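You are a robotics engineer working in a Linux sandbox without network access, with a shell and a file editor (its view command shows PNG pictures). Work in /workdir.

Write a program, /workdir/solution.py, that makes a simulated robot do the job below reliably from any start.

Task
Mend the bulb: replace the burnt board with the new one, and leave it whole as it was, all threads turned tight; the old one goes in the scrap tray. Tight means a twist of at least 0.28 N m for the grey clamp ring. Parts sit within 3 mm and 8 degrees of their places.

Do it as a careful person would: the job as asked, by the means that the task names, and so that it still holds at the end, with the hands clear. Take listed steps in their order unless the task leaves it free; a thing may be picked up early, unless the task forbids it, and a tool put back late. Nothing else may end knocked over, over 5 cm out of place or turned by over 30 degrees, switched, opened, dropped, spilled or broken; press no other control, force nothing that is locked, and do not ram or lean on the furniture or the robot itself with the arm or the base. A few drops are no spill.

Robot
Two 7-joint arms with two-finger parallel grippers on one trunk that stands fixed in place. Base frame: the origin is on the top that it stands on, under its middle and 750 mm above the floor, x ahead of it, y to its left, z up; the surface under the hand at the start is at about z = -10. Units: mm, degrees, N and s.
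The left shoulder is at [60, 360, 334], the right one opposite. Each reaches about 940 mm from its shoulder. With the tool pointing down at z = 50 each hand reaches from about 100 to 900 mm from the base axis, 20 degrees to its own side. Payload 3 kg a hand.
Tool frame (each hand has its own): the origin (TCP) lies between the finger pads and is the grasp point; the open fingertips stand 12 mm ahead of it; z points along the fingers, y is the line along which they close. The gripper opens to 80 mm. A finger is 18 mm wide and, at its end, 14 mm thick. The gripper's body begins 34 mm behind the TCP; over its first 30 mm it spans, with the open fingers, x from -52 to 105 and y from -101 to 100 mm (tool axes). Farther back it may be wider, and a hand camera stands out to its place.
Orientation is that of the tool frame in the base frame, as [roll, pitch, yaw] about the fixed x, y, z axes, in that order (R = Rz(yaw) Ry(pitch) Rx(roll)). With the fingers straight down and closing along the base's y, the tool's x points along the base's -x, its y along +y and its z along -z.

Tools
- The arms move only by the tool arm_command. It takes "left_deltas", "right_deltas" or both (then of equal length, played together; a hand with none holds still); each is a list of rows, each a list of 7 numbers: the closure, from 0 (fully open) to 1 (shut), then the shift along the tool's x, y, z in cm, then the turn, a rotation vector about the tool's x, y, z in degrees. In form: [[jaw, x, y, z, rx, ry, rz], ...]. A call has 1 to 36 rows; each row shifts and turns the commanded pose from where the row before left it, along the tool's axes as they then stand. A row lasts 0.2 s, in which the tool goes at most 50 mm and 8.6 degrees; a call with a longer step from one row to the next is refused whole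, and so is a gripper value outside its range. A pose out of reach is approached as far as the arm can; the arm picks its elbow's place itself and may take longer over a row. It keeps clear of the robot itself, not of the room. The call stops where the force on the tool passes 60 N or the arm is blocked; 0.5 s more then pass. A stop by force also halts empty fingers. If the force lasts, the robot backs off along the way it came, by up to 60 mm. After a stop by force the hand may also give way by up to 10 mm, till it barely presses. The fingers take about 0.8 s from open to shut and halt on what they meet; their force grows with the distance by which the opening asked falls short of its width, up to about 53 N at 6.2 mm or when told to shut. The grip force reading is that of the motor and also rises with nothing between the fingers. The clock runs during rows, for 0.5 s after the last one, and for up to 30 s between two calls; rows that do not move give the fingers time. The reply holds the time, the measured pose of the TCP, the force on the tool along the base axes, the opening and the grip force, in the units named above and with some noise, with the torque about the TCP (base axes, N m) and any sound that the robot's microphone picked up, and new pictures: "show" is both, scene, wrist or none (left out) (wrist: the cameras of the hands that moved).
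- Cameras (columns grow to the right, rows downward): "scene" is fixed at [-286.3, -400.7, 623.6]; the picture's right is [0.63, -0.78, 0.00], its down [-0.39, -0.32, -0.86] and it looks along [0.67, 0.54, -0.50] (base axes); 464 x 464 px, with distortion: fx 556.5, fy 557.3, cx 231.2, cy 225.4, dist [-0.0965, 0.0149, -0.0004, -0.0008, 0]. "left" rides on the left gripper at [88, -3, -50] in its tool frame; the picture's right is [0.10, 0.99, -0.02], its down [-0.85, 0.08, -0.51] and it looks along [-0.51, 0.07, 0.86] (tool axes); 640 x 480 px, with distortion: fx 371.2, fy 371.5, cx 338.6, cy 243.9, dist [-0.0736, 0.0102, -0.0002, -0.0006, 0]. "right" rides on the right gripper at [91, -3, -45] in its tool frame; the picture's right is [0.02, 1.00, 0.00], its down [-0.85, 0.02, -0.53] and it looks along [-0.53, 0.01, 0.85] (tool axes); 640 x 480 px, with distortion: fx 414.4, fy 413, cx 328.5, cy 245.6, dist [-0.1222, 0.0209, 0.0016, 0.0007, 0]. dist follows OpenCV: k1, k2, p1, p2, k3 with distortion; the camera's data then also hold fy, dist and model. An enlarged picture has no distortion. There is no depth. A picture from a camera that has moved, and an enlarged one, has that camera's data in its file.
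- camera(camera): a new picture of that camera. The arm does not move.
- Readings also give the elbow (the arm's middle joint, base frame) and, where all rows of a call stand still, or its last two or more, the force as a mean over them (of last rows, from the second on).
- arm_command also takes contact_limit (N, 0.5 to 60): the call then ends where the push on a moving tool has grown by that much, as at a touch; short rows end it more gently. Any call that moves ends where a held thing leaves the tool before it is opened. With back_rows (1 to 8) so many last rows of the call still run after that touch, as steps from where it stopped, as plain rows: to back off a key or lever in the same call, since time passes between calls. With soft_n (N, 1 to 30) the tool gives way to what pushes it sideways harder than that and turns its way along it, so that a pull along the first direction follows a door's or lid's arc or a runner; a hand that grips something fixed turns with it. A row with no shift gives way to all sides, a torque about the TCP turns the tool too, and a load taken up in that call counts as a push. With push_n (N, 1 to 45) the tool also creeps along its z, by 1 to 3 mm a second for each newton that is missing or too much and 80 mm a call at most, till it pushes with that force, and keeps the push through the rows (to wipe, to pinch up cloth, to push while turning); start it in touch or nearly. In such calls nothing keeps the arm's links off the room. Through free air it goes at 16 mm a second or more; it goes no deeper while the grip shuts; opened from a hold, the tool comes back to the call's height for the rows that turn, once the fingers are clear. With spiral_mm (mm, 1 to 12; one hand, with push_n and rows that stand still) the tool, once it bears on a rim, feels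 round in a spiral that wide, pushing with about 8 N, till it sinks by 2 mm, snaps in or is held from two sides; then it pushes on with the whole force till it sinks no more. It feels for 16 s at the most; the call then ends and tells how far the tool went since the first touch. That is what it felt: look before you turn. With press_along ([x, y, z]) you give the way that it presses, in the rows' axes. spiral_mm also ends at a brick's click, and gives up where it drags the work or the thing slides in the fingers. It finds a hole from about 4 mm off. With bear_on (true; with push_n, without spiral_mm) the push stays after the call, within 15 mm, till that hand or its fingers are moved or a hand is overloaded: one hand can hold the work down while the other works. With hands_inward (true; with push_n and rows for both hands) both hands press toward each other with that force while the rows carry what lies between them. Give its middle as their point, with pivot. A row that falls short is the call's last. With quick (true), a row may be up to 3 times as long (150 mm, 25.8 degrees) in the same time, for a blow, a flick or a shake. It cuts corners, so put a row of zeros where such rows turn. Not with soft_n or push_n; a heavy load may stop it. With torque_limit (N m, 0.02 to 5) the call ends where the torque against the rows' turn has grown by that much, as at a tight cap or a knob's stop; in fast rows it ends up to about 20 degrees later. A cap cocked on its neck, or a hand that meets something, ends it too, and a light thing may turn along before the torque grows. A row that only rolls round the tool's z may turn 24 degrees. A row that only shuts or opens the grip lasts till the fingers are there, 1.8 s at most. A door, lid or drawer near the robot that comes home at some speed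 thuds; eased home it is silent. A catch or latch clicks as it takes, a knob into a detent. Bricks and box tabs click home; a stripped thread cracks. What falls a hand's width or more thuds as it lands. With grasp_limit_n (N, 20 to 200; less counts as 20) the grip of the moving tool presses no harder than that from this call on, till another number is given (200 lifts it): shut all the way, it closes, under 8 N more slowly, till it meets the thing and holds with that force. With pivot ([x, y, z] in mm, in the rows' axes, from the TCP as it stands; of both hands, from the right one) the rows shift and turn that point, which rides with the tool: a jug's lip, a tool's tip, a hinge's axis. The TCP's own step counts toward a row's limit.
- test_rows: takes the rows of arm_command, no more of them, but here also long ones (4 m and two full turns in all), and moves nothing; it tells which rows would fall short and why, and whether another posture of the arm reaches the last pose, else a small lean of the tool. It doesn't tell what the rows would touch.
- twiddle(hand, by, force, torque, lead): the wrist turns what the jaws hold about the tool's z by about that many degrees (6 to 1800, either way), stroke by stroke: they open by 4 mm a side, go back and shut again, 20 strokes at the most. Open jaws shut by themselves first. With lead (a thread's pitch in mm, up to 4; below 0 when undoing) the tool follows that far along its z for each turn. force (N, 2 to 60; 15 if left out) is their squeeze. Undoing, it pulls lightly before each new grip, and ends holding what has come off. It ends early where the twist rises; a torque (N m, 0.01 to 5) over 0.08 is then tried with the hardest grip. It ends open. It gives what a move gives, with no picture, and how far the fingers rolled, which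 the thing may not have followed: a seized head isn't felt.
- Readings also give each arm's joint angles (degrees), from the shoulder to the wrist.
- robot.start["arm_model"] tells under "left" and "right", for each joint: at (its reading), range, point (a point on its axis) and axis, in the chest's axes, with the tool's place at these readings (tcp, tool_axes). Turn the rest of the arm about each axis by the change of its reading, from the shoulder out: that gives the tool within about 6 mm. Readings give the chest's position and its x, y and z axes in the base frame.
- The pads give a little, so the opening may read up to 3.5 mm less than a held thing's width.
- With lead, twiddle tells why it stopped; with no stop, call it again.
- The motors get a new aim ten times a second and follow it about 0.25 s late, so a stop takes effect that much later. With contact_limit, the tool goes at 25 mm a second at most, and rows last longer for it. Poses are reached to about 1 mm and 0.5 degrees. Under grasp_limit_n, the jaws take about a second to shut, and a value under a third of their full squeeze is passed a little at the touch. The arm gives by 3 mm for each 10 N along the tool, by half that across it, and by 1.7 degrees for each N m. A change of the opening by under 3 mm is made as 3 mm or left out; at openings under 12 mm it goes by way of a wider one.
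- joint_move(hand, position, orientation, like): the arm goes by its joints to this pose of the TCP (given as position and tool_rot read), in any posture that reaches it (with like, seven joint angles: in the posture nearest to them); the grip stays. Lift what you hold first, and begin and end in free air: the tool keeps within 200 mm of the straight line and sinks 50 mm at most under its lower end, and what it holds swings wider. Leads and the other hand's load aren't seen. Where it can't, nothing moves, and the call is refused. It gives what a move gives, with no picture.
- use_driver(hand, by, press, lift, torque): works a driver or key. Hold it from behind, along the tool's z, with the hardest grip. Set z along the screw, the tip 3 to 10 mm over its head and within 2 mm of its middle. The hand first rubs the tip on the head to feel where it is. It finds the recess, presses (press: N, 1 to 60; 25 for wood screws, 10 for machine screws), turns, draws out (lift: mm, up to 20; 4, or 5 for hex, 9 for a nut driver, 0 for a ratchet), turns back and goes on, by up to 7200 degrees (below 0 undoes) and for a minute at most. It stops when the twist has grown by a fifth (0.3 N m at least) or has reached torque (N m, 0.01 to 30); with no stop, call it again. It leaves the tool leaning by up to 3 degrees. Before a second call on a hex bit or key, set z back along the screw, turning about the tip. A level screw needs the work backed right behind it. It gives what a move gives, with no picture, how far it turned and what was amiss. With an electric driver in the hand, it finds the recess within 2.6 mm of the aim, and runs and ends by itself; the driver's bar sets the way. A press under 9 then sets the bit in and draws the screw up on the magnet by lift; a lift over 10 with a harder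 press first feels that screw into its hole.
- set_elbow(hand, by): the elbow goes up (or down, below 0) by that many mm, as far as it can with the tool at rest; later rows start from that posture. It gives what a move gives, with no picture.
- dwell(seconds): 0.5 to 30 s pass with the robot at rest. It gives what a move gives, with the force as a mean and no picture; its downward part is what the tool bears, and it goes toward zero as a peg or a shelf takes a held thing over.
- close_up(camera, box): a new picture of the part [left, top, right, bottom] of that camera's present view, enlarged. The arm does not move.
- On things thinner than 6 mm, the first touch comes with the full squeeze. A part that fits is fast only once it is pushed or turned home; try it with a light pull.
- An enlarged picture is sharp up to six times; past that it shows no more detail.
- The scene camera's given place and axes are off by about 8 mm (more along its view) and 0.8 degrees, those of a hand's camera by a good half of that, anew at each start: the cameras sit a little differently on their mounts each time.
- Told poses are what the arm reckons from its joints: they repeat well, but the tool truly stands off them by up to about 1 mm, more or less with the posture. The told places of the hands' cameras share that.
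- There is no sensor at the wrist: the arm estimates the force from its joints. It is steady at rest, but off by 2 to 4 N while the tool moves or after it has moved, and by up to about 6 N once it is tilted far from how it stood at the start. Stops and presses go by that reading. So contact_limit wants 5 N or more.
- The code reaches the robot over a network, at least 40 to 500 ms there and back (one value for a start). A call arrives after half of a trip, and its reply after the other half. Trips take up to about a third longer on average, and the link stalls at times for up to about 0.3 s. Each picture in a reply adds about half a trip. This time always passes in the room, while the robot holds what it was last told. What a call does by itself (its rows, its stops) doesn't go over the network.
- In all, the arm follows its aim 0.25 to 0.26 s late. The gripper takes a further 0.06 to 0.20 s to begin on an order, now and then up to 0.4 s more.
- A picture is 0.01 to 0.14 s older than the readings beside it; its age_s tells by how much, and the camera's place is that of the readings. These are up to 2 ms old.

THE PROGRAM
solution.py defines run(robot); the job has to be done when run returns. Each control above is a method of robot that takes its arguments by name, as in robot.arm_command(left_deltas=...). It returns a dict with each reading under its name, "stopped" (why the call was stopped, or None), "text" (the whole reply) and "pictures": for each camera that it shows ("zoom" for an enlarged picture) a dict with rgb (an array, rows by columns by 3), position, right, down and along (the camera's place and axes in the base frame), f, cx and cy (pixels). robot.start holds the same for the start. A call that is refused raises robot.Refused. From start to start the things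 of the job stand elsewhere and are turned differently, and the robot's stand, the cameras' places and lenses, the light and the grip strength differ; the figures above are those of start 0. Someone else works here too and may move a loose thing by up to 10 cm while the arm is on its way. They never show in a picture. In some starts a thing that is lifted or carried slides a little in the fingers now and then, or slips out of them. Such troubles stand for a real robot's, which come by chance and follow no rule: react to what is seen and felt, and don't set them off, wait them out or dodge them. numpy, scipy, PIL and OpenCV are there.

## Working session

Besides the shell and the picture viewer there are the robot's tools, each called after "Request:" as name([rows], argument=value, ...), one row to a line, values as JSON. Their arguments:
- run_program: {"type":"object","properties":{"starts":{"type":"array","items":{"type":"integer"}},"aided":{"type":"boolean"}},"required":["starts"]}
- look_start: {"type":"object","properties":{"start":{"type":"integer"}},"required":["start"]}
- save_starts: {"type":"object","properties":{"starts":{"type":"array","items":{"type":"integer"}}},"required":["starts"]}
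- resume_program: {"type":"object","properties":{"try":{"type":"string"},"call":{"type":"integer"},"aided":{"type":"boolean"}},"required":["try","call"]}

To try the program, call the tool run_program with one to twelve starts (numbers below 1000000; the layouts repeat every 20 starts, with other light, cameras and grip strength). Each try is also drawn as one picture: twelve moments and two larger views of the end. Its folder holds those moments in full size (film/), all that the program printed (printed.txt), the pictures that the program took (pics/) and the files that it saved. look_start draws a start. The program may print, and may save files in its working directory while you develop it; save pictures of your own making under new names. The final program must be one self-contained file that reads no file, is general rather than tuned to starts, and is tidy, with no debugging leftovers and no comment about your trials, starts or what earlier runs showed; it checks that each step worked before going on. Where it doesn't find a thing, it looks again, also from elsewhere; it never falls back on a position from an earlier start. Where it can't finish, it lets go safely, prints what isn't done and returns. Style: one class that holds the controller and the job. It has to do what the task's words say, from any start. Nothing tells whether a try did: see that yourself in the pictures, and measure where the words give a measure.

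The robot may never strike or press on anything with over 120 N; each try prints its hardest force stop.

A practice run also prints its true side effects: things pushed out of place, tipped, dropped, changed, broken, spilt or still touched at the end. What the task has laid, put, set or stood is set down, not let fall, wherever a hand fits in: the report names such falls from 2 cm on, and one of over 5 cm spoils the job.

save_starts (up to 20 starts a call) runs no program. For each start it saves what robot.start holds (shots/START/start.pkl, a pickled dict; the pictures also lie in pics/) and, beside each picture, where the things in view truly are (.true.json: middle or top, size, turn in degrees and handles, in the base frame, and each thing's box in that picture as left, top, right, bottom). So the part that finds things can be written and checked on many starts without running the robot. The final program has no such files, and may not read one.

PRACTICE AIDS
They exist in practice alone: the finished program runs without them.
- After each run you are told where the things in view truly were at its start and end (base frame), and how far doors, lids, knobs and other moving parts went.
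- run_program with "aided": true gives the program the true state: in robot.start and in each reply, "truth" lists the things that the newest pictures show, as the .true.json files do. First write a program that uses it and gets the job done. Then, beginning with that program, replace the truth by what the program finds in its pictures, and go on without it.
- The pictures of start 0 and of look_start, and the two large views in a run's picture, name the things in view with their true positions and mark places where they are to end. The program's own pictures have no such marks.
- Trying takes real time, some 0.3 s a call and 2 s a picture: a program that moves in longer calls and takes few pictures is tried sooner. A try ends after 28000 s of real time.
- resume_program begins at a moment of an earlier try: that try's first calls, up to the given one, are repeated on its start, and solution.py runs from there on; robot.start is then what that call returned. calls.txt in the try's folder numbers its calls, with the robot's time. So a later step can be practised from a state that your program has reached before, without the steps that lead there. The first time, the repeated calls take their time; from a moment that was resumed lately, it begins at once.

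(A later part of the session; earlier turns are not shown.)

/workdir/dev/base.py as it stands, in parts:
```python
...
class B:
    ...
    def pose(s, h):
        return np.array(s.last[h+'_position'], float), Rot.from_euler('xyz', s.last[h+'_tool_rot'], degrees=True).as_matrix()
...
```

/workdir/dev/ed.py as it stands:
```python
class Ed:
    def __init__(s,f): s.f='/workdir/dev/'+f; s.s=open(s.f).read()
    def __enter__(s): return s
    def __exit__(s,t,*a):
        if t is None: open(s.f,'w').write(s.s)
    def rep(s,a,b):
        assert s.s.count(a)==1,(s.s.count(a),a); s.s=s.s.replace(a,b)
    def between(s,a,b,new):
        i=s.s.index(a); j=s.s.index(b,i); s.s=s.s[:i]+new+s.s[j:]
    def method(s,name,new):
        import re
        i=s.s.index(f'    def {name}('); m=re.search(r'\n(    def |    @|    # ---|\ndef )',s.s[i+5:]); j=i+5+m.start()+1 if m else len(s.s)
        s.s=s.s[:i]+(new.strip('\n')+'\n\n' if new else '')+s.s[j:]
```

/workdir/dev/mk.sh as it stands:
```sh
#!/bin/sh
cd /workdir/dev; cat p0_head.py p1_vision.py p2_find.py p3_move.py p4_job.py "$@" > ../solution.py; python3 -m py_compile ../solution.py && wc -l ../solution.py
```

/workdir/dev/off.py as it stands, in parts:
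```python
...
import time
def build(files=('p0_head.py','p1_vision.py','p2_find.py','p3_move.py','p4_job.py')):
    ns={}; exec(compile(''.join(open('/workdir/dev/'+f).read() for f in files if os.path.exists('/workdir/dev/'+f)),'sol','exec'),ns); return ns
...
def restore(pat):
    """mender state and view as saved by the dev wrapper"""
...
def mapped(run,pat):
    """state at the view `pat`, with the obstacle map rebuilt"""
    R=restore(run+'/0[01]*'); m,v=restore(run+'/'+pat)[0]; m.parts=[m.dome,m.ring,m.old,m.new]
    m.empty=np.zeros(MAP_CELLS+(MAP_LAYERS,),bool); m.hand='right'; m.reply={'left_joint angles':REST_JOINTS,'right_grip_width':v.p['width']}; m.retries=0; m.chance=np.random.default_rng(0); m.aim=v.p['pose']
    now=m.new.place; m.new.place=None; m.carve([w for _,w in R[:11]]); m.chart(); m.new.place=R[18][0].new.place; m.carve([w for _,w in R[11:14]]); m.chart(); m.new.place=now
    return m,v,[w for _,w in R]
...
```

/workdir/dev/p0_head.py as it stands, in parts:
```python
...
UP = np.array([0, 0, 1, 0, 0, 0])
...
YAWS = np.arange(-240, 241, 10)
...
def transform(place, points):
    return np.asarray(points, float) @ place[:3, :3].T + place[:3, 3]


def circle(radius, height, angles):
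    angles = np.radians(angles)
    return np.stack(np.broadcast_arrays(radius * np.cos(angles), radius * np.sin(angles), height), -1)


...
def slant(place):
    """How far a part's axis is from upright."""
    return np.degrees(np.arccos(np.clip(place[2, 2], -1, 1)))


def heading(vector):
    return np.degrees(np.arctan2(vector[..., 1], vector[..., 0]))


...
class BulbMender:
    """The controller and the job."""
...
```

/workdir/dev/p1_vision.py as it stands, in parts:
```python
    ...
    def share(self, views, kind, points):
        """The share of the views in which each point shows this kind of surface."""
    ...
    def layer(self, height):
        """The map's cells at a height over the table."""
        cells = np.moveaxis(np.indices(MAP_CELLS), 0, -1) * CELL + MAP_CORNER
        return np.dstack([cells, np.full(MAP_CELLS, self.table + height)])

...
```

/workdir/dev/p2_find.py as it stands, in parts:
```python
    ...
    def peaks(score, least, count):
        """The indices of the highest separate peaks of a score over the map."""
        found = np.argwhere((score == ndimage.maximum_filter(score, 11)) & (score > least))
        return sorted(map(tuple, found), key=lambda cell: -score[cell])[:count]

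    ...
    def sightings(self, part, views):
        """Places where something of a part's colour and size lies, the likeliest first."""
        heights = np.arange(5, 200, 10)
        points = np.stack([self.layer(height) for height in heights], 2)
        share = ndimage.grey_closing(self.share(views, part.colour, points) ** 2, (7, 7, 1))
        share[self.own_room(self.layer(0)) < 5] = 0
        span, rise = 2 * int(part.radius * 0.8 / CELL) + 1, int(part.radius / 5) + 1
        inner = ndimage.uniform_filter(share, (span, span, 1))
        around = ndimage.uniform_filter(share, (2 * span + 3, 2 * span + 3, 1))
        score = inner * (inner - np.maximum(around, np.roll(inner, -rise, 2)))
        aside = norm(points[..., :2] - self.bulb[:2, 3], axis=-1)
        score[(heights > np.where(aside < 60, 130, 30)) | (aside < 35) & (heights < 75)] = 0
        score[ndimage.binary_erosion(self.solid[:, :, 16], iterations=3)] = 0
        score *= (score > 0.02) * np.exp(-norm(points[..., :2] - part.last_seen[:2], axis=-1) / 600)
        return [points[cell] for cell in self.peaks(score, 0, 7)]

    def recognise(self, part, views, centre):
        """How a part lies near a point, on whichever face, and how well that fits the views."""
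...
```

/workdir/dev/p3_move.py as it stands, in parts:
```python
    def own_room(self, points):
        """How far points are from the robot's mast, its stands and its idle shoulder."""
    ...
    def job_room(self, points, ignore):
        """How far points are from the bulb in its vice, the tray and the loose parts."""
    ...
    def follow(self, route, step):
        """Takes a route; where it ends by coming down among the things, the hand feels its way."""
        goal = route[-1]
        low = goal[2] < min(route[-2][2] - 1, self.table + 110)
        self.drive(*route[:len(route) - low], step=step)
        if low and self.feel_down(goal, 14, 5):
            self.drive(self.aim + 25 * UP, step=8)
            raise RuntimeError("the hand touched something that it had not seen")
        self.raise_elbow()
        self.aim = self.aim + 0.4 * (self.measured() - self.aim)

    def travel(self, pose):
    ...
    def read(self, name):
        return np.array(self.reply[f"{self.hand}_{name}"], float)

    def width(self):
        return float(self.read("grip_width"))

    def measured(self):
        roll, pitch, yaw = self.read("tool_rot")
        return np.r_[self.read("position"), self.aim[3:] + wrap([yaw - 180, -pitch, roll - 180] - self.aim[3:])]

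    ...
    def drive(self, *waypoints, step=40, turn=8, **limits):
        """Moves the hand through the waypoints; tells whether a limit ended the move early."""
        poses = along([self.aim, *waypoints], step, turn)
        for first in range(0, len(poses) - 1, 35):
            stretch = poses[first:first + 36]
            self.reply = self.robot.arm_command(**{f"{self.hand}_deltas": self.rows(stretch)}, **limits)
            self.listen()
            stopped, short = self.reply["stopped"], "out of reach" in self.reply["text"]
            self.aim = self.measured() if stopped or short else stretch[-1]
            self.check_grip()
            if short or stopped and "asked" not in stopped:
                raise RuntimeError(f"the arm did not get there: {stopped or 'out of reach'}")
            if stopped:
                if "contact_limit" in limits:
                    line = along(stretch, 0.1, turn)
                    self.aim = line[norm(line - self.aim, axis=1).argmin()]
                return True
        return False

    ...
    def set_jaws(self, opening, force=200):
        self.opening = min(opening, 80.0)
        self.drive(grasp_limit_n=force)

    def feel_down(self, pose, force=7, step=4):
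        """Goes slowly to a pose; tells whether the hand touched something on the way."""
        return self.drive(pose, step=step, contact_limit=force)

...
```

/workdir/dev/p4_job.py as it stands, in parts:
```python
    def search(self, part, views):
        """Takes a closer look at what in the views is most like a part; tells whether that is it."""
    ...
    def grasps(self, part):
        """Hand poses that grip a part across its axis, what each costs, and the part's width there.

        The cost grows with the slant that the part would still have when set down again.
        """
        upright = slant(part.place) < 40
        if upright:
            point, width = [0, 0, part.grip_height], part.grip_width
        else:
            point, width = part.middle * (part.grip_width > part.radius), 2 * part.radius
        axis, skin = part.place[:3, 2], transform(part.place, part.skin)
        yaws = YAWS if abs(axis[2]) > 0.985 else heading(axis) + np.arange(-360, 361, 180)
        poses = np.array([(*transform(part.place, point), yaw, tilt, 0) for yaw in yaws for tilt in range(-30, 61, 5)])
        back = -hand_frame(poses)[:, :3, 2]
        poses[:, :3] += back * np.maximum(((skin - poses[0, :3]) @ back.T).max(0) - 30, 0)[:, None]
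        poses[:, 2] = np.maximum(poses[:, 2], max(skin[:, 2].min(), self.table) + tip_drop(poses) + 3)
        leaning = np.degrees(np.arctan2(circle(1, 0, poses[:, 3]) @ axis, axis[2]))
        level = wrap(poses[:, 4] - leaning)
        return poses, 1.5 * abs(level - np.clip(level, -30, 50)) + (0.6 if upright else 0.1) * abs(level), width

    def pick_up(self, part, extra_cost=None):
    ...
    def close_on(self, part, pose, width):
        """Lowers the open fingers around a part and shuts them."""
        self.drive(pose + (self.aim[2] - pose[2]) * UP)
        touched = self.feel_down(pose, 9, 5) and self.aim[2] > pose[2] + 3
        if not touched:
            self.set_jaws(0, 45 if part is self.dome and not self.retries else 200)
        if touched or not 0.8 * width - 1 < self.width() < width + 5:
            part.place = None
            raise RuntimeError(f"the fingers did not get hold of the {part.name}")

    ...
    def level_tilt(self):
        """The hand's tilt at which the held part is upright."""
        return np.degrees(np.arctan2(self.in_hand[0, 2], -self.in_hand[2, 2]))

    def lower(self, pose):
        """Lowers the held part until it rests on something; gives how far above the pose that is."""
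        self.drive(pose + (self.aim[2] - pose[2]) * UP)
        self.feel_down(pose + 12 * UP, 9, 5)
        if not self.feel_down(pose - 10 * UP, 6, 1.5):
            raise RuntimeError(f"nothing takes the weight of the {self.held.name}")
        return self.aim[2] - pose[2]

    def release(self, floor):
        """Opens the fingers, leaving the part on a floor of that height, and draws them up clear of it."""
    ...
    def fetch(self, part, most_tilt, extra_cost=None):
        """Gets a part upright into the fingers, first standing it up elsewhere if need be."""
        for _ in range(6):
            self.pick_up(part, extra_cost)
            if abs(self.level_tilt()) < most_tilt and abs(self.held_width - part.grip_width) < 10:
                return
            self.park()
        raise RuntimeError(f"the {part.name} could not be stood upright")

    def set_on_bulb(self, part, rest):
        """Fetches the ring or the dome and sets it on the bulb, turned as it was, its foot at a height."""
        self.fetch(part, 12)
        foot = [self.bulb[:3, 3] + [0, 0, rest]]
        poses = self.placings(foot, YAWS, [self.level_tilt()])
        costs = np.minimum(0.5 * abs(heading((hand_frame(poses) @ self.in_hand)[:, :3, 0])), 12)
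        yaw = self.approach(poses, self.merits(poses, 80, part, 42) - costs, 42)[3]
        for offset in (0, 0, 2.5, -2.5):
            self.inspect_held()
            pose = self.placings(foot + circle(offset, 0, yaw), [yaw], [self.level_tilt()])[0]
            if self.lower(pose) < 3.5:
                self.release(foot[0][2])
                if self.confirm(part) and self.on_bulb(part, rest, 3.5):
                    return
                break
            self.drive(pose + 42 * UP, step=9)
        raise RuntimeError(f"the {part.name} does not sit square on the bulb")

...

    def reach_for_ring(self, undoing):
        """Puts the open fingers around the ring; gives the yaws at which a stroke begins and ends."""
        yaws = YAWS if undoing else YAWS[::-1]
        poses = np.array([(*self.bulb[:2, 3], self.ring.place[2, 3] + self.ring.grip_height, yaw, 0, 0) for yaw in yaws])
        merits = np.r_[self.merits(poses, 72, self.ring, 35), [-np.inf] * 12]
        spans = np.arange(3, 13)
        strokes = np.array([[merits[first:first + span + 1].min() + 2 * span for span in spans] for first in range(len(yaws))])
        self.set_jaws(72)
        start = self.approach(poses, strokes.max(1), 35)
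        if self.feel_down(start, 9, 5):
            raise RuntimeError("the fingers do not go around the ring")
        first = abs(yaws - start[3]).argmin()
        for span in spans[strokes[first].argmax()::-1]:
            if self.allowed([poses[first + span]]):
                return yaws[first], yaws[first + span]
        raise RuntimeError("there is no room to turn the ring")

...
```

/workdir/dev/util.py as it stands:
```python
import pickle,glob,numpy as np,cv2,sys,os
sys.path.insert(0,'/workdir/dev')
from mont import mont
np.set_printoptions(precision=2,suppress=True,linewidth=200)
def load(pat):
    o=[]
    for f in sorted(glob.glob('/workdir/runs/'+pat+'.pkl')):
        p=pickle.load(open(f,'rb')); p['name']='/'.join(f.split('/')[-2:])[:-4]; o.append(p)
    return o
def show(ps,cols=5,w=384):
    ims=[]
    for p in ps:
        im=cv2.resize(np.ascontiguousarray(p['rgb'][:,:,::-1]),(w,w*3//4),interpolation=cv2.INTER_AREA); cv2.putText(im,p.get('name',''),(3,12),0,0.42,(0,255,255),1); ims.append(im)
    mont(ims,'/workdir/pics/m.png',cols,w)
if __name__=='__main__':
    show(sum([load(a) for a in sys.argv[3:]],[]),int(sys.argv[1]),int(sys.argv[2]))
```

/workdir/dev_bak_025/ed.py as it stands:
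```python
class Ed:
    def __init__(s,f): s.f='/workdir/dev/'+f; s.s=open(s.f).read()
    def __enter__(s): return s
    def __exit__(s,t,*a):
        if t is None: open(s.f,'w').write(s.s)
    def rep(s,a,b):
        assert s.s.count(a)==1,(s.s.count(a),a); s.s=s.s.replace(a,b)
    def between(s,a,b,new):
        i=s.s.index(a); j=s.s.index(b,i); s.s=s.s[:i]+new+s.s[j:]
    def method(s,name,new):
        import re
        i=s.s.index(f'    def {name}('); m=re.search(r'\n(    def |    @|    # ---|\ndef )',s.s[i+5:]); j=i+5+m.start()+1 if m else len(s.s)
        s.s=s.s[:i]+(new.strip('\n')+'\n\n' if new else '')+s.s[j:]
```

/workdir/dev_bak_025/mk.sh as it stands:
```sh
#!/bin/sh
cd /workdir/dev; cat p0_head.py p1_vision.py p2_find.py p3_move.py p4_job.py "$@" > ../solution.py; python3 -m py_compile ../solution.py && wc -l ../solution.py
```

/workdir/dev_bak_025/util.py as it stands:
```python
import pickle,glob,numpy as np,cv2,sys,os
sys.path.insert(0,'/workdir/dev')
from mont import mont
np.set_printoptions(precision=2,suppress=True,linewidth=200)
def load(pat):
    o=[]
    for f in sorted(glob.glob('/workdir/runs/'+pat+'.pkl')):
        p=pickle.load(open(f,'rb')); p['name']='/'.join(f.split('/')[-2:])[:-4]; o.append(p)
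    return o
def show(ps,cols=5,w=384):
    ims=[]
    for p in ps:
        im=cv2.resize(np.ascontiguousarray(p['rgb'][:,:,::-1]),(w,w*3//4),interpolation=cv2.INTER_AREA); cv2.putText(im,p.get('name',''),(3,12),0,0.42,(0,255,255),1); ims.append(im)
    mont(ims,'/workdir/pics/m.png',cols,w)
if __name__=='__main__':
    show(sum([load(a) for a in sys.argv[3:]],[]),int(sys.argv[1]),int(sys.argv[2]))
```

Request:
resume_program(try="028_start1005", call=219, aided=true)

```text
start 1005: the program ran to its end; ended at 445 s after 52 calls; force stops 1, the hardest at 60 N; side effects: the hand isn't clear of led board; picture: runs/033_start1005/film.png
truly, at the start (base frame, mm): new board middle [271.0, -130.0, 7.0], turned -104.0 degrees; white bulb dome middle [314.0, 74.0, 99.0], turned -86.0 degrees; scrap tray top [387.0, -35.0, 1.0], turned 45.0 degrees; leaflet middle [581.0, 108.0, 125.0], turned -86.0 degrees
truly, at the end (base frame, mm): new board middle [315.0, 74.0, 91.0], turned -86.0 degrees; grey clamp ring middle [314.0, 74.0, 86.0], turned -119.0 degrees; white bulb dome middle [284.0, 247.0, 25.0], turned 30.0 degrees; burnt board middle [388.0, -33.0, 11.0], turned -84.0 degrees; scrap tray middle [387.0, -35.0, 9.0], turned 45.0 degrees; leaflet middle [581.0, 108.0, 125.0], turned -86.0 degrees
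s; the commanded pose is now the measured one']
   up [ 0.5  0.2 -0.2] [([314.0, 74.0], 88.0, 0)]
(0, 2) [314.2  75.3  99.1] [-0.5 -0.2  0.5] 47.9 [([313.0, 77.0], 82.0, 1)]
   -> [ 314.9   71.8   95.7 -239.8   -0.4    0. ] [ 0.4 -1.6  1.1] 47.9 [([314.0, 74.0], 78.0, 0)] 7.2s stopped in row 3 (right hand): it sank and bears again, or is held from two sides; the commanded pose is now the measured one ['the right tool went since the first touch: [0.4, -4.0, -3.8]', 'stopped in row 3 (right hand): it sank and bears again, or is held from two sides; the commanded pose is now the measured one']
   up [0.1 0.1 0. ] [([314.0, 74.0], 89.0, 0)]
(3, -1) [317.9  72.1  99.8] [-0.3 -0.3  1. ] 47.9 [([317.0, 74.0], 83.0, 0)]
   -> [ 315.5   70.9   95.7 -239.9   -0.6   -0.2] [ 1.1 -0.3  0.9] 47.6 [([314.0, 74.0], 78.0, 0)] 7.9s stopped in row 3 (right hand): it sank and bears again, or is held from two sides; the commanded pose is now the measured one ['the right tool went since the first touch: [-2.0, -2.0, -4.2]', 'stopped in row 3 (right hand): it sank and bears again, or is held from two sides; the commanded pose is now the measured one']
   up [-0.1  0.3 -0.1] [([314.0, 74.0], 88.0, 0)]
(-2, -1) [312.8  73.2  99.7] [ 1.1 -1.1  0.7] 47.6 [([311.0, 76.0], 82.0, 1)]
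   -> [ 314.9   72.    97.9 -239.9   -0.5   -0.1] [ 0.9 -0.2  0.1] 47.9 [([314.0, 74.0], 78.0, 0)] 2.8s stopped in row 3 (right hand): the force on the tool passed its limit at 60 N (the readings are from after the stop); the commanded pose is now the measured one ['the right tool went since the first touch: [1.8, -1.2, -1.6]', 'stops so far: 1, the hardest at 60 N', 'stopped in row 3 (right hand): the force on the tool passed its limit at 60 N (the readings are from after the stop); the commanded pose is now the measured one']
   up [-0.6 -0.1 -0.2] [([314.0, 74.0], 88.0, 0)]
(0, 0) [313.4  73.4 100.6] [ 0.6 -0.1  0.9] 47.9 [([313.0, 75.0], 80.0, 1)]
   -> [ 314.    72.9   98.3 -240.2   -1.2    0.1] [ 0.7 -0.2  0.9] 47.3 [([314.0, 74.0], 78.0, 0)] 6.3s stopped in row 3 (right hand): it sank and bears again, or is held from two sides; the commanded pose is now the measured one ['the right tool went since the first touch: [0.0, -0.1, 0.1]', 'stops so far: 1, the hardest at 60 N', 'stopped in row 3 (right hand): it sank and bears again, or is held from two sides; the commanded pose is now the measured one']
   up [-0.1  0.3  0.3] [([314.0, 74.0], 89.0, 0)]
open [314.2  73.2  98.3] [([314.0, 74.0], 78.0, 0)]
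```

```bash
cd /workdir/runs && sed -E "s/stopped in row 3 \(right hand\)://g; s/; the commanded pose is now the measured one//g" 033_start1005/printed.txt | cut -c1-230 | head -9
```

```text
(0, 0) [313.8  73.9  97.3] [ 0.8 -1.3  1.6] 47.9 [([313.0, 76.0], 81.0, 0)]
   -> [ 313.3   74.3   94.5 -239.9   -0.4    0.5] [ 0.5 -1.5  1.6] 47.9 [([314.0, 74.0], 78.0, 0)] 5.5s  it sank and bears again, or is held from two sides ['the right tool went since the first touch: [-0.4, 0.3, -2.5]', ' it sank
   up [-0.1  0.1  0.2] [([314.0, 74.0], 88.0, 0)]
(0, -1.5) [314.6  71.8  98.5] [ 0.9  0.  -0.2] 47.9 [([315.0, 71.0], 82.0, 1)]
   -> [ 314.2   72.6   94.8 -239.4   -1.1    0.2] [ 2.7 -5.6  9. ] 47.9 [([314.0, 74.0], 78.0, 0)] 17.4s None ['the right tool went since the first touch: [-0.4, 0.5, -3.4]']
   up [-1.4  0.3 -3.4] [([312.0, 74.0], 85.0, 0)]
(0, -4) [313.7  70.7  97.8] [ 0.4 -0.1  0.7] 47.9 [([313.0, 72.0], 81.0, 0)]
   -> [ 314.9   71.6   95.1 -239.8   -0.4    0. ] [-0.2  0.1  0.8] 47.9 [([314.0, 74.0], 78.0, 0)] 7.1s  it sank and bears again, or is held from two sides ['the right tool went since the first touch: [1.8, 1.3, -2.6]', ' it sank 
   up [ 0.5  0.2 -0.2] [([314.0, 74.0], 88.0, 0)]
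```

```bash
cd /workdir/dev && cat > probe.py <<'E'


def run(robot):
    np.set_printoptions(precision=1, suppress=True, linewidth=200)
    m=BulbMender(robot); m.opening=0; m.aim=np.array([314.3,73.3,106.8,120,-0.5,0]); m.aim=m.measured()
    def tr():
        c=robot.camera(camera='right')
        return [(*t['centre'][:2],t['foot_top_z'][0],t['tilt'],t['yaw']) for t in c.get('truth') or [] if 'ring' in t['name']][0]
    base=m.aim.copy(); m.set_jaws(0,25)
    for d in [(0,0.5),(-2,-1),(0,-4),(2,1),(3,-1),(-2,-3),(-2,1),(2,-3),(0,-1.5)]:
        p=base+np.r_[d,0,0,0,0]
        m.drive(p)
        m.feel_down(p-22*UP,6,1.5)
        print(d,m.measured()[:3],m.read('grip_force'),tr())
        for k in range(2):
            t=m.reply['clock']
            m.reply=robot.arm_command(right_deltas=[[1,0,0,0,0,0,0]],push_n=8,spiral_mm=4); m.aim=m.measured()
            print('   ->',m.measured()[:3],tr(),'%.0fs'%(m.reply['clock']-t),(m.reply['stopped'] or '')[31:60])
        last=m.aim.copy()
        m.drive(m.aim+10*UP,step=3); m.aim=m.measured()
    m.feel_down(last-3*UP,6,1.5); m.set_jaws(68); print('open',m.measured()[:3],tr())
E
./mk.sh probe.py
```

```text
1448 ../solution.py
```

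Request:
resume_program(try="028_start1005", call=219, aided=true)

```text
start 1005: the program ran to its end; ended at 527 s after 76 calls; force stops 0; side effects: the hand isn't clear of led board; picture: runs/034_start1005/film.png
truly, at the start (base frame, mm): new board middle [271.0, -130.0, 7.0], turned -104.0 degrees; white bulb dome middle [314.0, 74.0, 99.0], turned -86.0 degrees; scrap tray top [387.0, -35.0, 1.0], turned 45.0 degrees; leaflet middle [581.0, 108.0, 125.0], turned -86.0 degrees
truly, at the end (base frame, mm): new board middle [314.0, 74.0, 91.0], turned -86.0 degrees; grey clamp ring middle [314.0, 74.0, 86.0], turned -94.0 degrees; white bulb dome middle [284.0, 247.0, 25.0], turned 30.0 degrees; burnt board middle [388.0, -33.0, 11.0], turned -84.0 degrees; scrap tray middle [387.0, -35.0, 9.0], turned 45.0 degrees; leaflet middle [581.0, 108.0, 125.0], turned -86.0 degrees
(0, 0.5) [314.   73.7  96.8] 27.8 (314.0, 74.0, 77.0, 5, -97.0)
   -> [313.5  73.9  94.3] (314.0, 74.0, 78.0, 0, -96.0) 17s 
   -> [313.5  74.   94.2] (314.0, 74.0, 78.0, 0, -95.0) 5s it sank and bears again, or i
(-2, -1) [313.6  73.9  94.8] 24.8 (314.0, 74.0, 78.0, 0, -95.0)
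   -> [313.7  73.9  94.7] (314.0, 74.0, 78.0, 0, -95.0) 5s it sank and bears again, or i
   -> [313.7  73.9  94.6] (314.0, 74.0, 78.0, 0, -95.0) 4s it sank and bears again, or i
(0, -4) [314.   69.9  98.8] 24.1 (314.0, 70.0, 83.0, 0, -95.0)
   -> [313.6  73.7  94.1] (314.0, 74.0, 78.0, 0, -95.0) 8s it sank and bears again, or i
   -> [313.7  74.4  93.6] (314.0, 74.0, 78.0, 0, -94.0) 11s it sank and bears again, or i
(2, 1) [316.1  75.2  97.8] 24.7 (317.0, 75.0, 82.0, 0, -95.0)
   -> [313.8  73.7  93.7] (314.0, 74.0, 78.0, 0, -95.0) 8s it sank and bears again, or i
   -> [313.8  73.7  93.7] (314.0, 74.0, 78.0, 0, -95.0) 5s it sank and bears again, or i
(3, -1) [317.6  73.   98. ] 24.2 (318.0, 73.0, 83.0, 0, -94.0)
   -> [313.7  73.9  93.4] (314.0, 74.0, 78.0, 0, -95.0) 7s it sank and bears again, or i
   -> [313.7  73.9  93.3] (314.0, 74.0, 78.0, 0, -95.0) 6s it sank and bears again, or i
(-2, -3) [312.6  70.4  97.6] 24.3 (313.0, 70.0, 83.0, 0, -94.0)
   -> [313.7  73.9  93.7] (314.0, 74.0, 78.0, 0, -94.0) 8s it sank and bears again, or i
   -> [313.7  73.9  93.5] (314.0, 74.0, 78.0, 0, -94.0) 4s it sank and bears again, or i
(-2, 1) [312.2  74.7  96.6] 24.7 (313.0, 75.0, 81.0, 1, -94.0)
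   -> [313.7  74.1  93.5] (314.0, 74.0, 78.0, 0, -94.0) 6s it sank and bears again, or i
   -> [313.7  74.1  93.4] (314.0, 74.0, 78.0, 0, -94.0) 6s it sank and bears again, or i
(2, -3) [316.4  70.5  98. ] 24.4 (317.0, 70.0, 83.0, 0, -93.0)
   -> [314.2  73.2  93.9] (314.0, 74.0, 78.0, 0, -93.0) 8s it sank and bears again, or i
   -> [314.2  73.2  93.8] (314.0, 74.0, 78.0, 0, -94.0) 6s it sank and bears again, or i
(0, -1.5) [314.3  73.   93.8] 24.4 (314.0, 74.0, 78.0, 0, -94.0)
   -> [314.3  73.1  93.7] (314.0, 74.0, 78.0, 0, -93.0) 5s it sank and bears again, or i
   -> [314.3  73.   93.7] (314.0, 74.0, 78.0, 0, -94.0) 4s it sank and bears again, or i
open [314.2  72.7  94.1] (314.0, 74.0, 78.0, 0, -94.0)
```

```bash
cd /workdir/dev && rm -rf ../dev_bak_031 && cp -r ../dev ../dev_bak_031 && cat > e10.py <<'E'
from ed import Ed
with Ed('p3_move.py') as e:
    e.rep('''self.aim = self.measured() if stopped or short else stretch[-1]''','''self.aim = self.measured() if stopped or short or "push_n" in limits else stretch[-1]''')
    e.rep('''if short or stopped and "asked" not in stopped:''','''if short or stopped and not re.search("asked|two sides", stopped):''')
    e.rep('''        self.aim = self.aim + 0.4 * (self.measured() - self.aim)
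''','''        self.aim = self.measured() - 0.6 * np.clip(self.measured() - self.aim, -1.2, 1.2)
''')
with Ed('p4_job.py') as e:
    e.rep('''            if self.lower(pose) < 3.5:
                self.release(foot[0][2])''','''            if self.lower(pose) < 7 and part is self.ring:
                self.feel_for_thread()
            if self.aim[2] < pose[2] + 3.5:
                self.release(foot[0][2])''')
    e.rep('''            self.drive(pose + 42 * UP, step=9)
        raise''','''            self.drive(pose + 42 * UP, step=9, grasp_limit_n=45)
        raise''')
    e.rep('''    def reach_for_ring(self''','''    def feel_for_thread(self):
        """Feels round with the lightly held ring until it sinks no more, so that it is not let go on the rim."""
        self.set_jaws(0, 25)
        for _ in range(3):
            height = self.measured()[2]
            if self.drive(push_n=8, spiral_mm=4) and self.aim[2] > height - 1.2:
                return

    def reach_for_ring(self''')
    e.rep('''        The cost grows with the slant that the part would still have when set down again.
''','''        The cost grows with the slant that the part would still have when set down again.
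        Askew grips are a last resort, to get a part out of a corner.
''')
    e.rep('''        yaws = YAWS if abs(axis[2]) > 0.985 else heading(axis) + np.arange(-360, 361, 180)
''','''        yaws = YAWS if abs(axis[2]) > 0.985 else heading(axis) + np.arange(-360, 361, 30)
''')
    e.rep('''        return poses, 1.5 * abs(level - np.clip(level, -30, 50)) + (0.6 if upright else 0.1) * abs(level), width
''','''        costs = 1.5 * abs(level - np.clip(level, -30, 50)) + (0.6 if upright else 0.1) * abs(level)
        askew = abs(circle(1, 0, poses[:, 3] + 90) @ axis)
        return poses, costs + (askew > 0.18) * (200 + 20 * askew), width
''')
    e.rep('''        if touched or not 0.8 * width - 1 < self.width() < width + 5:
''','''        if touched or not (0.8 * width - 1 if slant(part.place) < 40 else 8) < self.width() < width + 5:
''')
    e.rep('''            if abs(self.level_tilt()) < most_tilt and abs(self.held_width - part.grip_width) < 10:
''','''            square = abs(self.in_hand[1, 2]) < 0.2 and abs(self.held_width - part.grip_width) < 10
            if square and abs(self.level_tilt()) < most_tilt:
''')
E
python3 e10.py && ./mk.sh wrap.py && cat t2.py off.py && ls ../runs/028_start1086/*.pkl | sed 's/.*\///' | tr '\n' ' ' | cut -c1-1800
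```

```text
1521 ../solution.py
from off import *
from multiprocessing import Pool
def job(a):
    run,pat,key=a
    R=restore(run+'/*'); first=[v for _,v in R[:11]]
    import fnmatch
    sel=[(m,v) for m,v in R if any(fnmatch.fnmatch(v.name.split('/')[1],p) for p in pat.split())]
    m=[a for a,_ in R[14:] if a.bulb is not None and a.tray is not None][0]; m.empty=np.zeros(MAP_CELLS+(MAP_LAYERS,),bool); m.hand='right'; m.reply={'left_joint angles':REST_JOINTS}; m.new.place=None
    m.carve(first); m.chart()
    vs=[v for _,v in sel]; part={'new':m.new,'ring':m.ring,'dome':m.dome,'burnt':m.old}[key]
    T=tr(vs[-1],{'new':'new board','ring':'clamp ring','dome':'dome','burnt':'burnt board'}[key]); t=time.time(); o=[]
    for s in m.sightings(part,vs)+[m.bulb[:3,3]+[0,0,20]]:
        p,q=m.recognise(part,vs,s); d=norm(transform(p,part.middle)[:2]-T['centre'][:2]); o.append(('[%.2f]' if d<8 else '%.2f')%q)
    return f'{run} {pat} {key} '+' '.join(o)+' %.0fs'%(time.time()-t)
if __name__=='__main__':
    runs=sorted(r.split('/')[-1] for r in glob.glob('/workdir/runs/02[56]*') if not r.endswith(('020_start1','020_start0')))+['019_start2']
    J=[(r,'00* 01[0-4]*','new') for r in runs]+[('025_start13',p,k) for p in('03[3-5]*','04[2-9]* 05[0-2]*') for k in('ring','dome','burnt','new')]+[('025_start15','03[3-5]*','ring'),('025_start14','02[0-2]*','ring'),('025_start16','039* 04*','ring'),('025_start16','039* 04*','dome'),('025_start16','039* 04*','burnt')]
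    J+=[('026_start46',p,'ring') for p in('03[6-8]*','039* 04[01]*','04[2-9]* 05[0-2]*','05[3-5]*','05[6-8]*')]
    for l in Pool(os.cpu_count()).imap(job,J): print(l)
from util import *
import time
def build(files=('p0_head.py','p1_vision.py','p2_find.py','p3_move.py','p4_job.py')):
    ns={}; exec(compile(''.join(open('/workdir/dev/'+f).read() for f in files if os.path.exists('/workdir/dev/'+f)),'sol','exec'),ns); return ns
NS=build(); globals().update({k:v for k,v in NS.items() if not k.startswith('__')})
def pose6(p):
    if len(p['pose'])==6: return p['pose']
    r,pi,y=Rotation.from_matrix(p['pose'][1]).as_euler('xyz',degrees=True); return np.r_[p['pose'][0],y-180,-pi,r-180]
def setup(run,n=11,fresh=False):
    m=BulbMender.__new__(BulbMender); m.mount=np.eye(4); ps=load(run+'/*')
    mk=lambda p:m.make_view(p,pose6(p),p['width'])
    vs=[mk(p) for p in ps if not p['name'].endswith('_z')][:n]; m.learn_colours(vs); f=f'/workdir/runs/{run}/cal.pk'
    if os.path.exists(f) and not fresh: m.mount,m.table=pickle.load(open(f,'rb'))[:2]
    else: m.table=-8.; m.calibrate(vs); m.find_bulb(vs); pickle.dump((m.mount,m.table),open(f,'wb'))
    vs=[mk(p) for p in ps]
    for v,p in zip(vs,ps): v.name=p['name']; v.truth=p.get('truth'); v.tag=p['name'].split('/')[1].split('_',1)[1]
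    return m,vs
def tr(v,key): return [t for k,t in v.truth.items() if key in k][0]
def draw(m,v,tubes,place,crop=True,w=480):
    f=m.edges(v,np.array(tubes,float),place,0.5); im=v.rgb[:,:,::-1].copy()
    if not len(f): return im
    u=m.project(v,f[:,:3]); c=(u.max(0)+u.min(0))/2; r=max(np.ptp(u,axis=0)*[1,4/3])*0.6; s=w/2/r
    im=cv2.warpAffine(im,np.array([[s,0,w/2-s*c[0]],[0,s,w*3/8-s*c[1]]]),(w,w*3//4))
    for q,d in zip((u-c)*s+[w/2,w*3/8],f[:,6]): cv2.circle(im,tuple(np.rint(q*4).astype(int)),5,(0,255,0) if abs(d)<.6 else (0,0,255),-1,cv2.LINE_AA,2)
    return im
RUNS=sorted((r.split('/')[-1] for r in glob.glob('/workdir/runs/01[678]*')),key=lambda r:r[-2:])
def parts(m):
    m.dome=m.make_part('dome',DOME,'milky',28,58); m.ring=m.make_part('ring',RING,'grey',17,50); m.new=m.make_part('new board',BOARD,'new',22,11.5); m.old=m.make_part('burnt',BOARD,'burnt',22,11.5)
import functools
@functools.cache
def wear(run):
    m=BulbMender.__new__(BulbMender); m.mount=np.eye(4); m.learn_colours([m.make_view(p,p['pose'],p['width']) for p in load(run+'/0[01]*')[:11]]); return m.wear
def restore(pat):
    """mender state and view as saved by the dev wrapper"""
    out=[]
    for p in load(pat):
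        m=BulbMender.__new__(BulbMender); m.__dict__.update(p['state']); m.held=None; m.wear=wear(p['name'].split('/')[0])
        if m.bulb is not None:
            parts(m); m.parts=[m.dome,m.ring,m.old,m.new]
            for x,k in ((m.dome,'dome'),(m.ring,'clamp ring'),(m.old,'burnt board'),(m.new,'new board')):
                x.place=p['places'].get(k); x.name=k
                if p['held']==k: m.held=x
        v=m.make_view(p,p['pose'],p['width']); v.name=p['name']; v.truth=p['truth']; v.p=p; out.append((m,v))
    return out
def mapped(run,pat):
    """state at the view `pat`, with the obstacle map rebuilt"""
    R=restore(run+'/0[01]*'); m,v=restore(run+'/'+pat)[0]; m.parts=[m.dome,m.ring,m.old,m.new]
    m.empty=np.zeros(MAP_CELLS+(MAP_LAYERS,),bool); m.hand='right'; m.reply={'left_joint angles':REST_JOINTS,'right_grip_width':v.p['width']}; m.retries=0; m.chance=np.random.default_rng(0); m.aim=v.p['pose']
    now=m.new.place; m.new.place=None; m.carve([w for _,w in R[:11]]); m.chart(); m.new.place=R[18][0].new.place; m.carve([w for _,w in R[11:14]]); m.chart(); m.new.place=now
    return m,v,[w for _,w in R]
def mapim(m,marks=()):
    h=(m.solid*np.arange(1,MAP_LAYERS+1)).max(2); im=cv2.applyColorMap((np.sqrt(h/62)*255).astype(np.uint8),cv2.COLORMAP_TURBO); im[h==0]=0; im=cv2.resize(im,None,fx=4,fy=4,interpolation=cv2.INTER_NEAREST)
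    for p in [x.place[:2,3] for x in m.parts if x.place is not None]+list(marks): c=((np.array(p)-MAP_CORNER)/CELL*4+2).astype(int); cv2.circle(im,(c[1],c[0]),16,(255,255,255),1)
    return im[::-1,::-1].copy()
001_sweep.pkl 002_sweep.pkl 003_sweep.pkl 004_sweep.pkl 005_sweep.pkl 006_sweep.pkl 007_sweep.pkl 008_sweep.pkl 009_sweep.pkl 010_sweep.pkl 011_sweep.pkl 012_survey.pkl 013_survey.pkl 014_survey.pkl 015_search.pkl 016_search.pkl 017_search.pkl 018_confirm_z.pkl 019_confirm_z.pkl 020_measure_ring_z.pkl 021_measure_ring_z.pkl 022_confirm_z.pkl 023_confirm_z.pkl 024_over_tray.pkl 025_confirm_z.pkl 026_over_tray.pkl 027_measure_pins_z.pkl 028_measure_pins_z.pkl 029_measure_pins_z.pkl 030_fit_new_board.pkl 031_confirm_z.pkl 032_confirm_z.pkl 033_locate.pkl 034_locate.pkl 035_locate.pkl 036_search.pkl 037_search.pkl 038_search.pkl 039_search.pkl 040_search.pkl 041_search.pkl 042_sweep.pkl 043_sweep.pkl 044_sweep.pkl 045_sweep.pkl 046_sweep.pkl 047_sweep.pkl 048_sweep.pkl 049_sweep.pkl 050_sweep.pkl 051_sweep.pkl 052_sweep.pkl 053_search.pkl 054_search.pkl 055_search.pkl 056_search.pkl 057_search.pkl 058_search.pkl 059_locate.pkl 060_locate.pkl 061_locate.pkl 062_search.pkl 063_search.pkl 064_search.pkl 065_search.pkl 066_search.pkl 067_search.pkl 068_search.pkl 069_search.pkl 070_search.pkl 071_sweep.pkl 072_sweep.pkl 073_sweep.pkl 074_sweep.pkl 075_sweep.pkl 076_sweep.pkl 077_sweep.pkl 078_sweep.pkl 079_sweep.pkl 080_sweep.pkl 081_sweep.pkl 082_search.pkl 083_search.pkl 084_search.pkl 085_search.pkl 086_search.pkl 087_search.pkl 088_locate.pkl 089_locate.pkl 090_locate.pkl 091_search.pkl 092_search.pkl 093_search.pkl 094_search.pkl 095_search.pkl 096_search.pkl 097_sweep.pkl 098_sweep.pkl 099_sweep.pkl 100_sweep.pkl 101_sweep.pkl 102_sweep.pkl 103_sweep.pkl 104_sweep.pkl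 105_sweep.pkl 106_sweep.pkl 107_sweep.pkl 108_search.pkl 109_search.pkl 110_search.pkl 111_search.pkl 112_search.pkl 113_search.pkl 114_locate.pkl 115_locate.pkl 116_locate.pkl 117_search.pkl 118_search.pkl 
```

```bash
cd /workdir/dev && cat > t11.py <<'E'
from off import *
from multiprocessing import Pool
import itertools
KEY={'new board':'new board','clamp ring':'clamp ring','dome':'dome','burnt board':'burnt board'}
def groups(run):
    fs=sorted(os.path.basename(f)[:-4] for f in glob.glob(f'/workdir/runs/{run}/*.pkl'))[14:]; out=[]; seen={}
    for tag,g in itertools.groupby(fs,lambda f:f[4:]):
        g=list(g)
        if tag in('locate','sweep') and seen.get(tag,0)<1: out.append((run,g)); seen[tag]=seen.get(tag,0)+1
    return out
def job(a):
    run,g=a
    m,v,_=mapped(run,g[-1]); vs=[restore(run+'/'+f)[0][1] for f in g]
    part=[p for p in m.parts if p.place is None][0]; T=tr(vs[-1],part.name); part.last_seen=np.array(T['centre'])+[30,30,0]; t=time.time(); o=[]
    for s in m.sightings(part,vs)+[m.bulb[:3,3]+[0,0,20]]:
        p,q=m.recognise(part,vs,s); d=norm(transform(p,part.middle)[:2]-T['centre'][:2]); o.append(('[%.2f]' if d<10 else '(%.2f)' if norm(s[:2]-T['centre'][:2])<25 else '%.2f')%q)
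    return f"{run} {g[0]} {part.name} {T['centre']} t{T['tilt']} "+' '.join(o)+' %.0fs'%(time.time()-t)
if __name__=='__main__':
    J=sum([groups(r.split('/')[-1]) for a in sys.argv[1:] for r in sorted(glob.glob('/workdir/runs/'+a))],[])
    for l in Pool(os.cpu_count()).imap(job,J): print(l)
E
time python3 t11.py '027*' '028*'
```

```text
027_start1005 019_locate dome [291.0, 194.0, 20.0] t180 [0.67] 0.34 0.30 0.23 0.34 0.26 0.17 0.26 10s
027_start1005 031_sweep dome [291.0, 194.0, 20.0] t180 [0.63] 0.37 0.36 0.00 0.43 0.06 0.31 0.38 16s
027_start1027 022_locate clamp ring [353.0, 650.0, 1.0] t180 0.00 0.00 0.09 3s
027_start1027 025_sweep clamp ring [353.0, 650.0, 1.0] t180 [0.29] 0.20 0.00 10s
027_start1049 024_locate burnt board [130.0, -133.0, 3.0] t0 0.00 0.26 0.23 [0.00] 0.27 0.00 0.00 0.14 14s
027_start1049 036_sweep burnt board [130.0, -133.0, 3.0] t0 [0.35] 0.26 0.13 0.26 0.11 0.15 0.17 0.11 32s
027_start1071 033_locate new board [348.0, -48.0, 3.0] t0 [0.73] 0.00 0.28 0.29 0.26 0.52 0.32 0.00 15s
027_start1092 033_locate new board [305.0, -89.0, 8.0] t125 0.05 0.39 0.00 0.37 0.35 0.19 0.24 0.00 20s
027_start1092 045_sweep new board [305.0, -89.0, 8.0] t125 [0.69] 0.00 0.19 0.22 0.45 0.28 0.26 0.36 34s
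027_start1115 036_locate clamp ring [282.0, -64.0, 4.0] t172 [0.48] 0.00 0.16 0.00 0.16 0.00 0.11 18s
027_start1115 042_sweep clamp ring [282.0, -64.0, 4.0] t172 [0.47] 0.14 0.10 0.08 0.13 0.03 23s
027_start1137 040_locate dome [75.0, -103.0, 22.0] t180 0.67 0.25 0.30 0.39 0.28 0.15 0.53 0.39 16s
027_start1158 024_locate burnt board [280.0, -36.0, 3.0] t125 0.00 0.26 0.20 0.28 0.31 0.22 0.20 0.24 20s
027_start1158 036_sweep burnt board [280.0, -36.0, 3.0] t125 [0.69] 0.00 0.31 0.31 0.18 0.20 0.20 0.11 31s
027_start1163 019_locate dome [194.0, 152.0, 20.0] t180 [0.89] 0.37 0.30 0.30 0.33 0.22 0.17 0.23 11s
027_start1163 040_sweep dome [194.0, 152.0, 20.0] t180 [0.67] 0.50 0.22 0.33 0.23 0.23 0.22 0.49 14s
027_start1184 033_locate new board [214.0, 138.0, 98.0] t0 (0.00) 0.31 0.27 0.27 0.26 0.39 0.54 [0.00] 17s
028_start1005 019_locate dome [284.0, 247.0, 25.0] t90 [0.38] 0.36 0.25 0.26 0.32 0.30 0.22 0.29 9s
028_start1030 022_locate clamp ring [342.0, 273.0, 98.0] t0 [0.62] 0.12 [0.62] 9s
028_start1049 019_locate dome [323.0, 32.0, 103.0] t0 [0.91] [0.90] 0.23 [0.90] 0.10 0.21 0.19 [0.90] 10s
028_start1049 043_sweep burnt board [342.0, -180.0, 4.0] t125 [0.66] 0.25 0.13 0.25 0.16 0.18 0.00 0.12 28s
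028_start1083 033_locate new board [328.0, 54.0, 8.0] t125 [0.40] 0.00 0.33 0.18 0.29 0.34 0.33 0.00 18s
028_start1086 033_locate new board [185.0, 106.0, 7.0] t125 0.27 0.24 0.00 0.30 0.24 0.26 0.27 0.00 19s
028_start1086 042_sweep new board [185.0, 106.0, 7.0] t125 0.00 0.23 0.29 0.21 0.44 0.17 0.15 0.00 25s
028_start1115 036_locate clamp ring [144.0, 101.0, -1.0] t0 [0.59] 0.00 0.26 0.00 0.08 13s
028_start1146 024_locate burnt board [351.0, 35.0, 7.0] t0 [0.66] 0.00 0.11 0.23 0.12 0.00 0.14 0.13 16s
028_start1163 019_locate dome [67.0, 180.0, 20.0] t0 0.38 0.36 0.36 [0.00] 0.33 0.42 0.25 0.25 7s
028_start1163 031_sweep dome [67.0, 180.0, 20.0] t0 [0.66] 0.50 0.19 0.36 0.34 0.34 0.00 0.50 12s
real	4m54.148s
user	9m25.144s
sys	0m6.387s
```

```bash
cd /workdir/dev && cat > e11.py <<'E'
from ed import Ed
with Ed('p2_find.py') as e:
    e.rep('''        share[self.own_room(self.layer(0)) < 5] = 0
''','''        share[(self.own_room(self.layer(0)) < 5)[..., None] | (self.job_room(points, part) < 1)] = 0
''')
    e.rep('self.peaks(score, 0, 7)','self.peaks(score, 0, 7 + 3 * self.retries)')
E
python3 e11.py; time python3 t11.py '028_start1086' '028_start1083' '027_start1092' '027_start1158' '027_start1184'; python3 util.py 3 420 '028_start1086/03[345]*' '027_start1184/03[345]*'
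```

```text
028_start1086 033_locate new board [185.0, 106.0, 7.0] t125 0.27 0.00 0.24 0.30 0.24 0.26 0.27 0.00 20s
028_start1086 042_sweep new board [185.0, 106.0, 7.0] t125 0.23 0.00 0.29 [0.82] 0.21 0.44 0.17 0.00 31s
028_start1083 033_locate new board [328.0, 54.0, 8.0] t125 [0.40] 0.00 0.00 0.35 0.30 0.33 0.29 0.00 22s
027_start1092 033_locate new board [305.0, -89.0, 8.0] t125 0.05 0.00 0.39 0.18 0.16 0.37 0.24 0.00 21s
027_start1092 045_sweep new board [305.0, -89.0, 8.0] t125 [0.69] 0.00 0.19 0.22 0.26 0.45 0.28 0.36 34s
027_start1158 024_locate burnt board [280.0, -36.0, 3.0] t125 0.26 0.00 0.28 0.31 0.22 0.19 0.20 0.24 20s
027_start1158 036_sweep burnt board [280.0, -36.0, 3.0] t125 [0.69] 0.31 0.31 0.00 0.18 0.20 0.20 0.11 33s
027_start1184 033_locate new board [214.0, 138.0, 98.0] t0 (0.00) 0.31 0.00 0.27 0.27 0.26 0.39 [0.00] 18s
real	2m1.324s
user	3m46.754s
sys	0m3.034s
```

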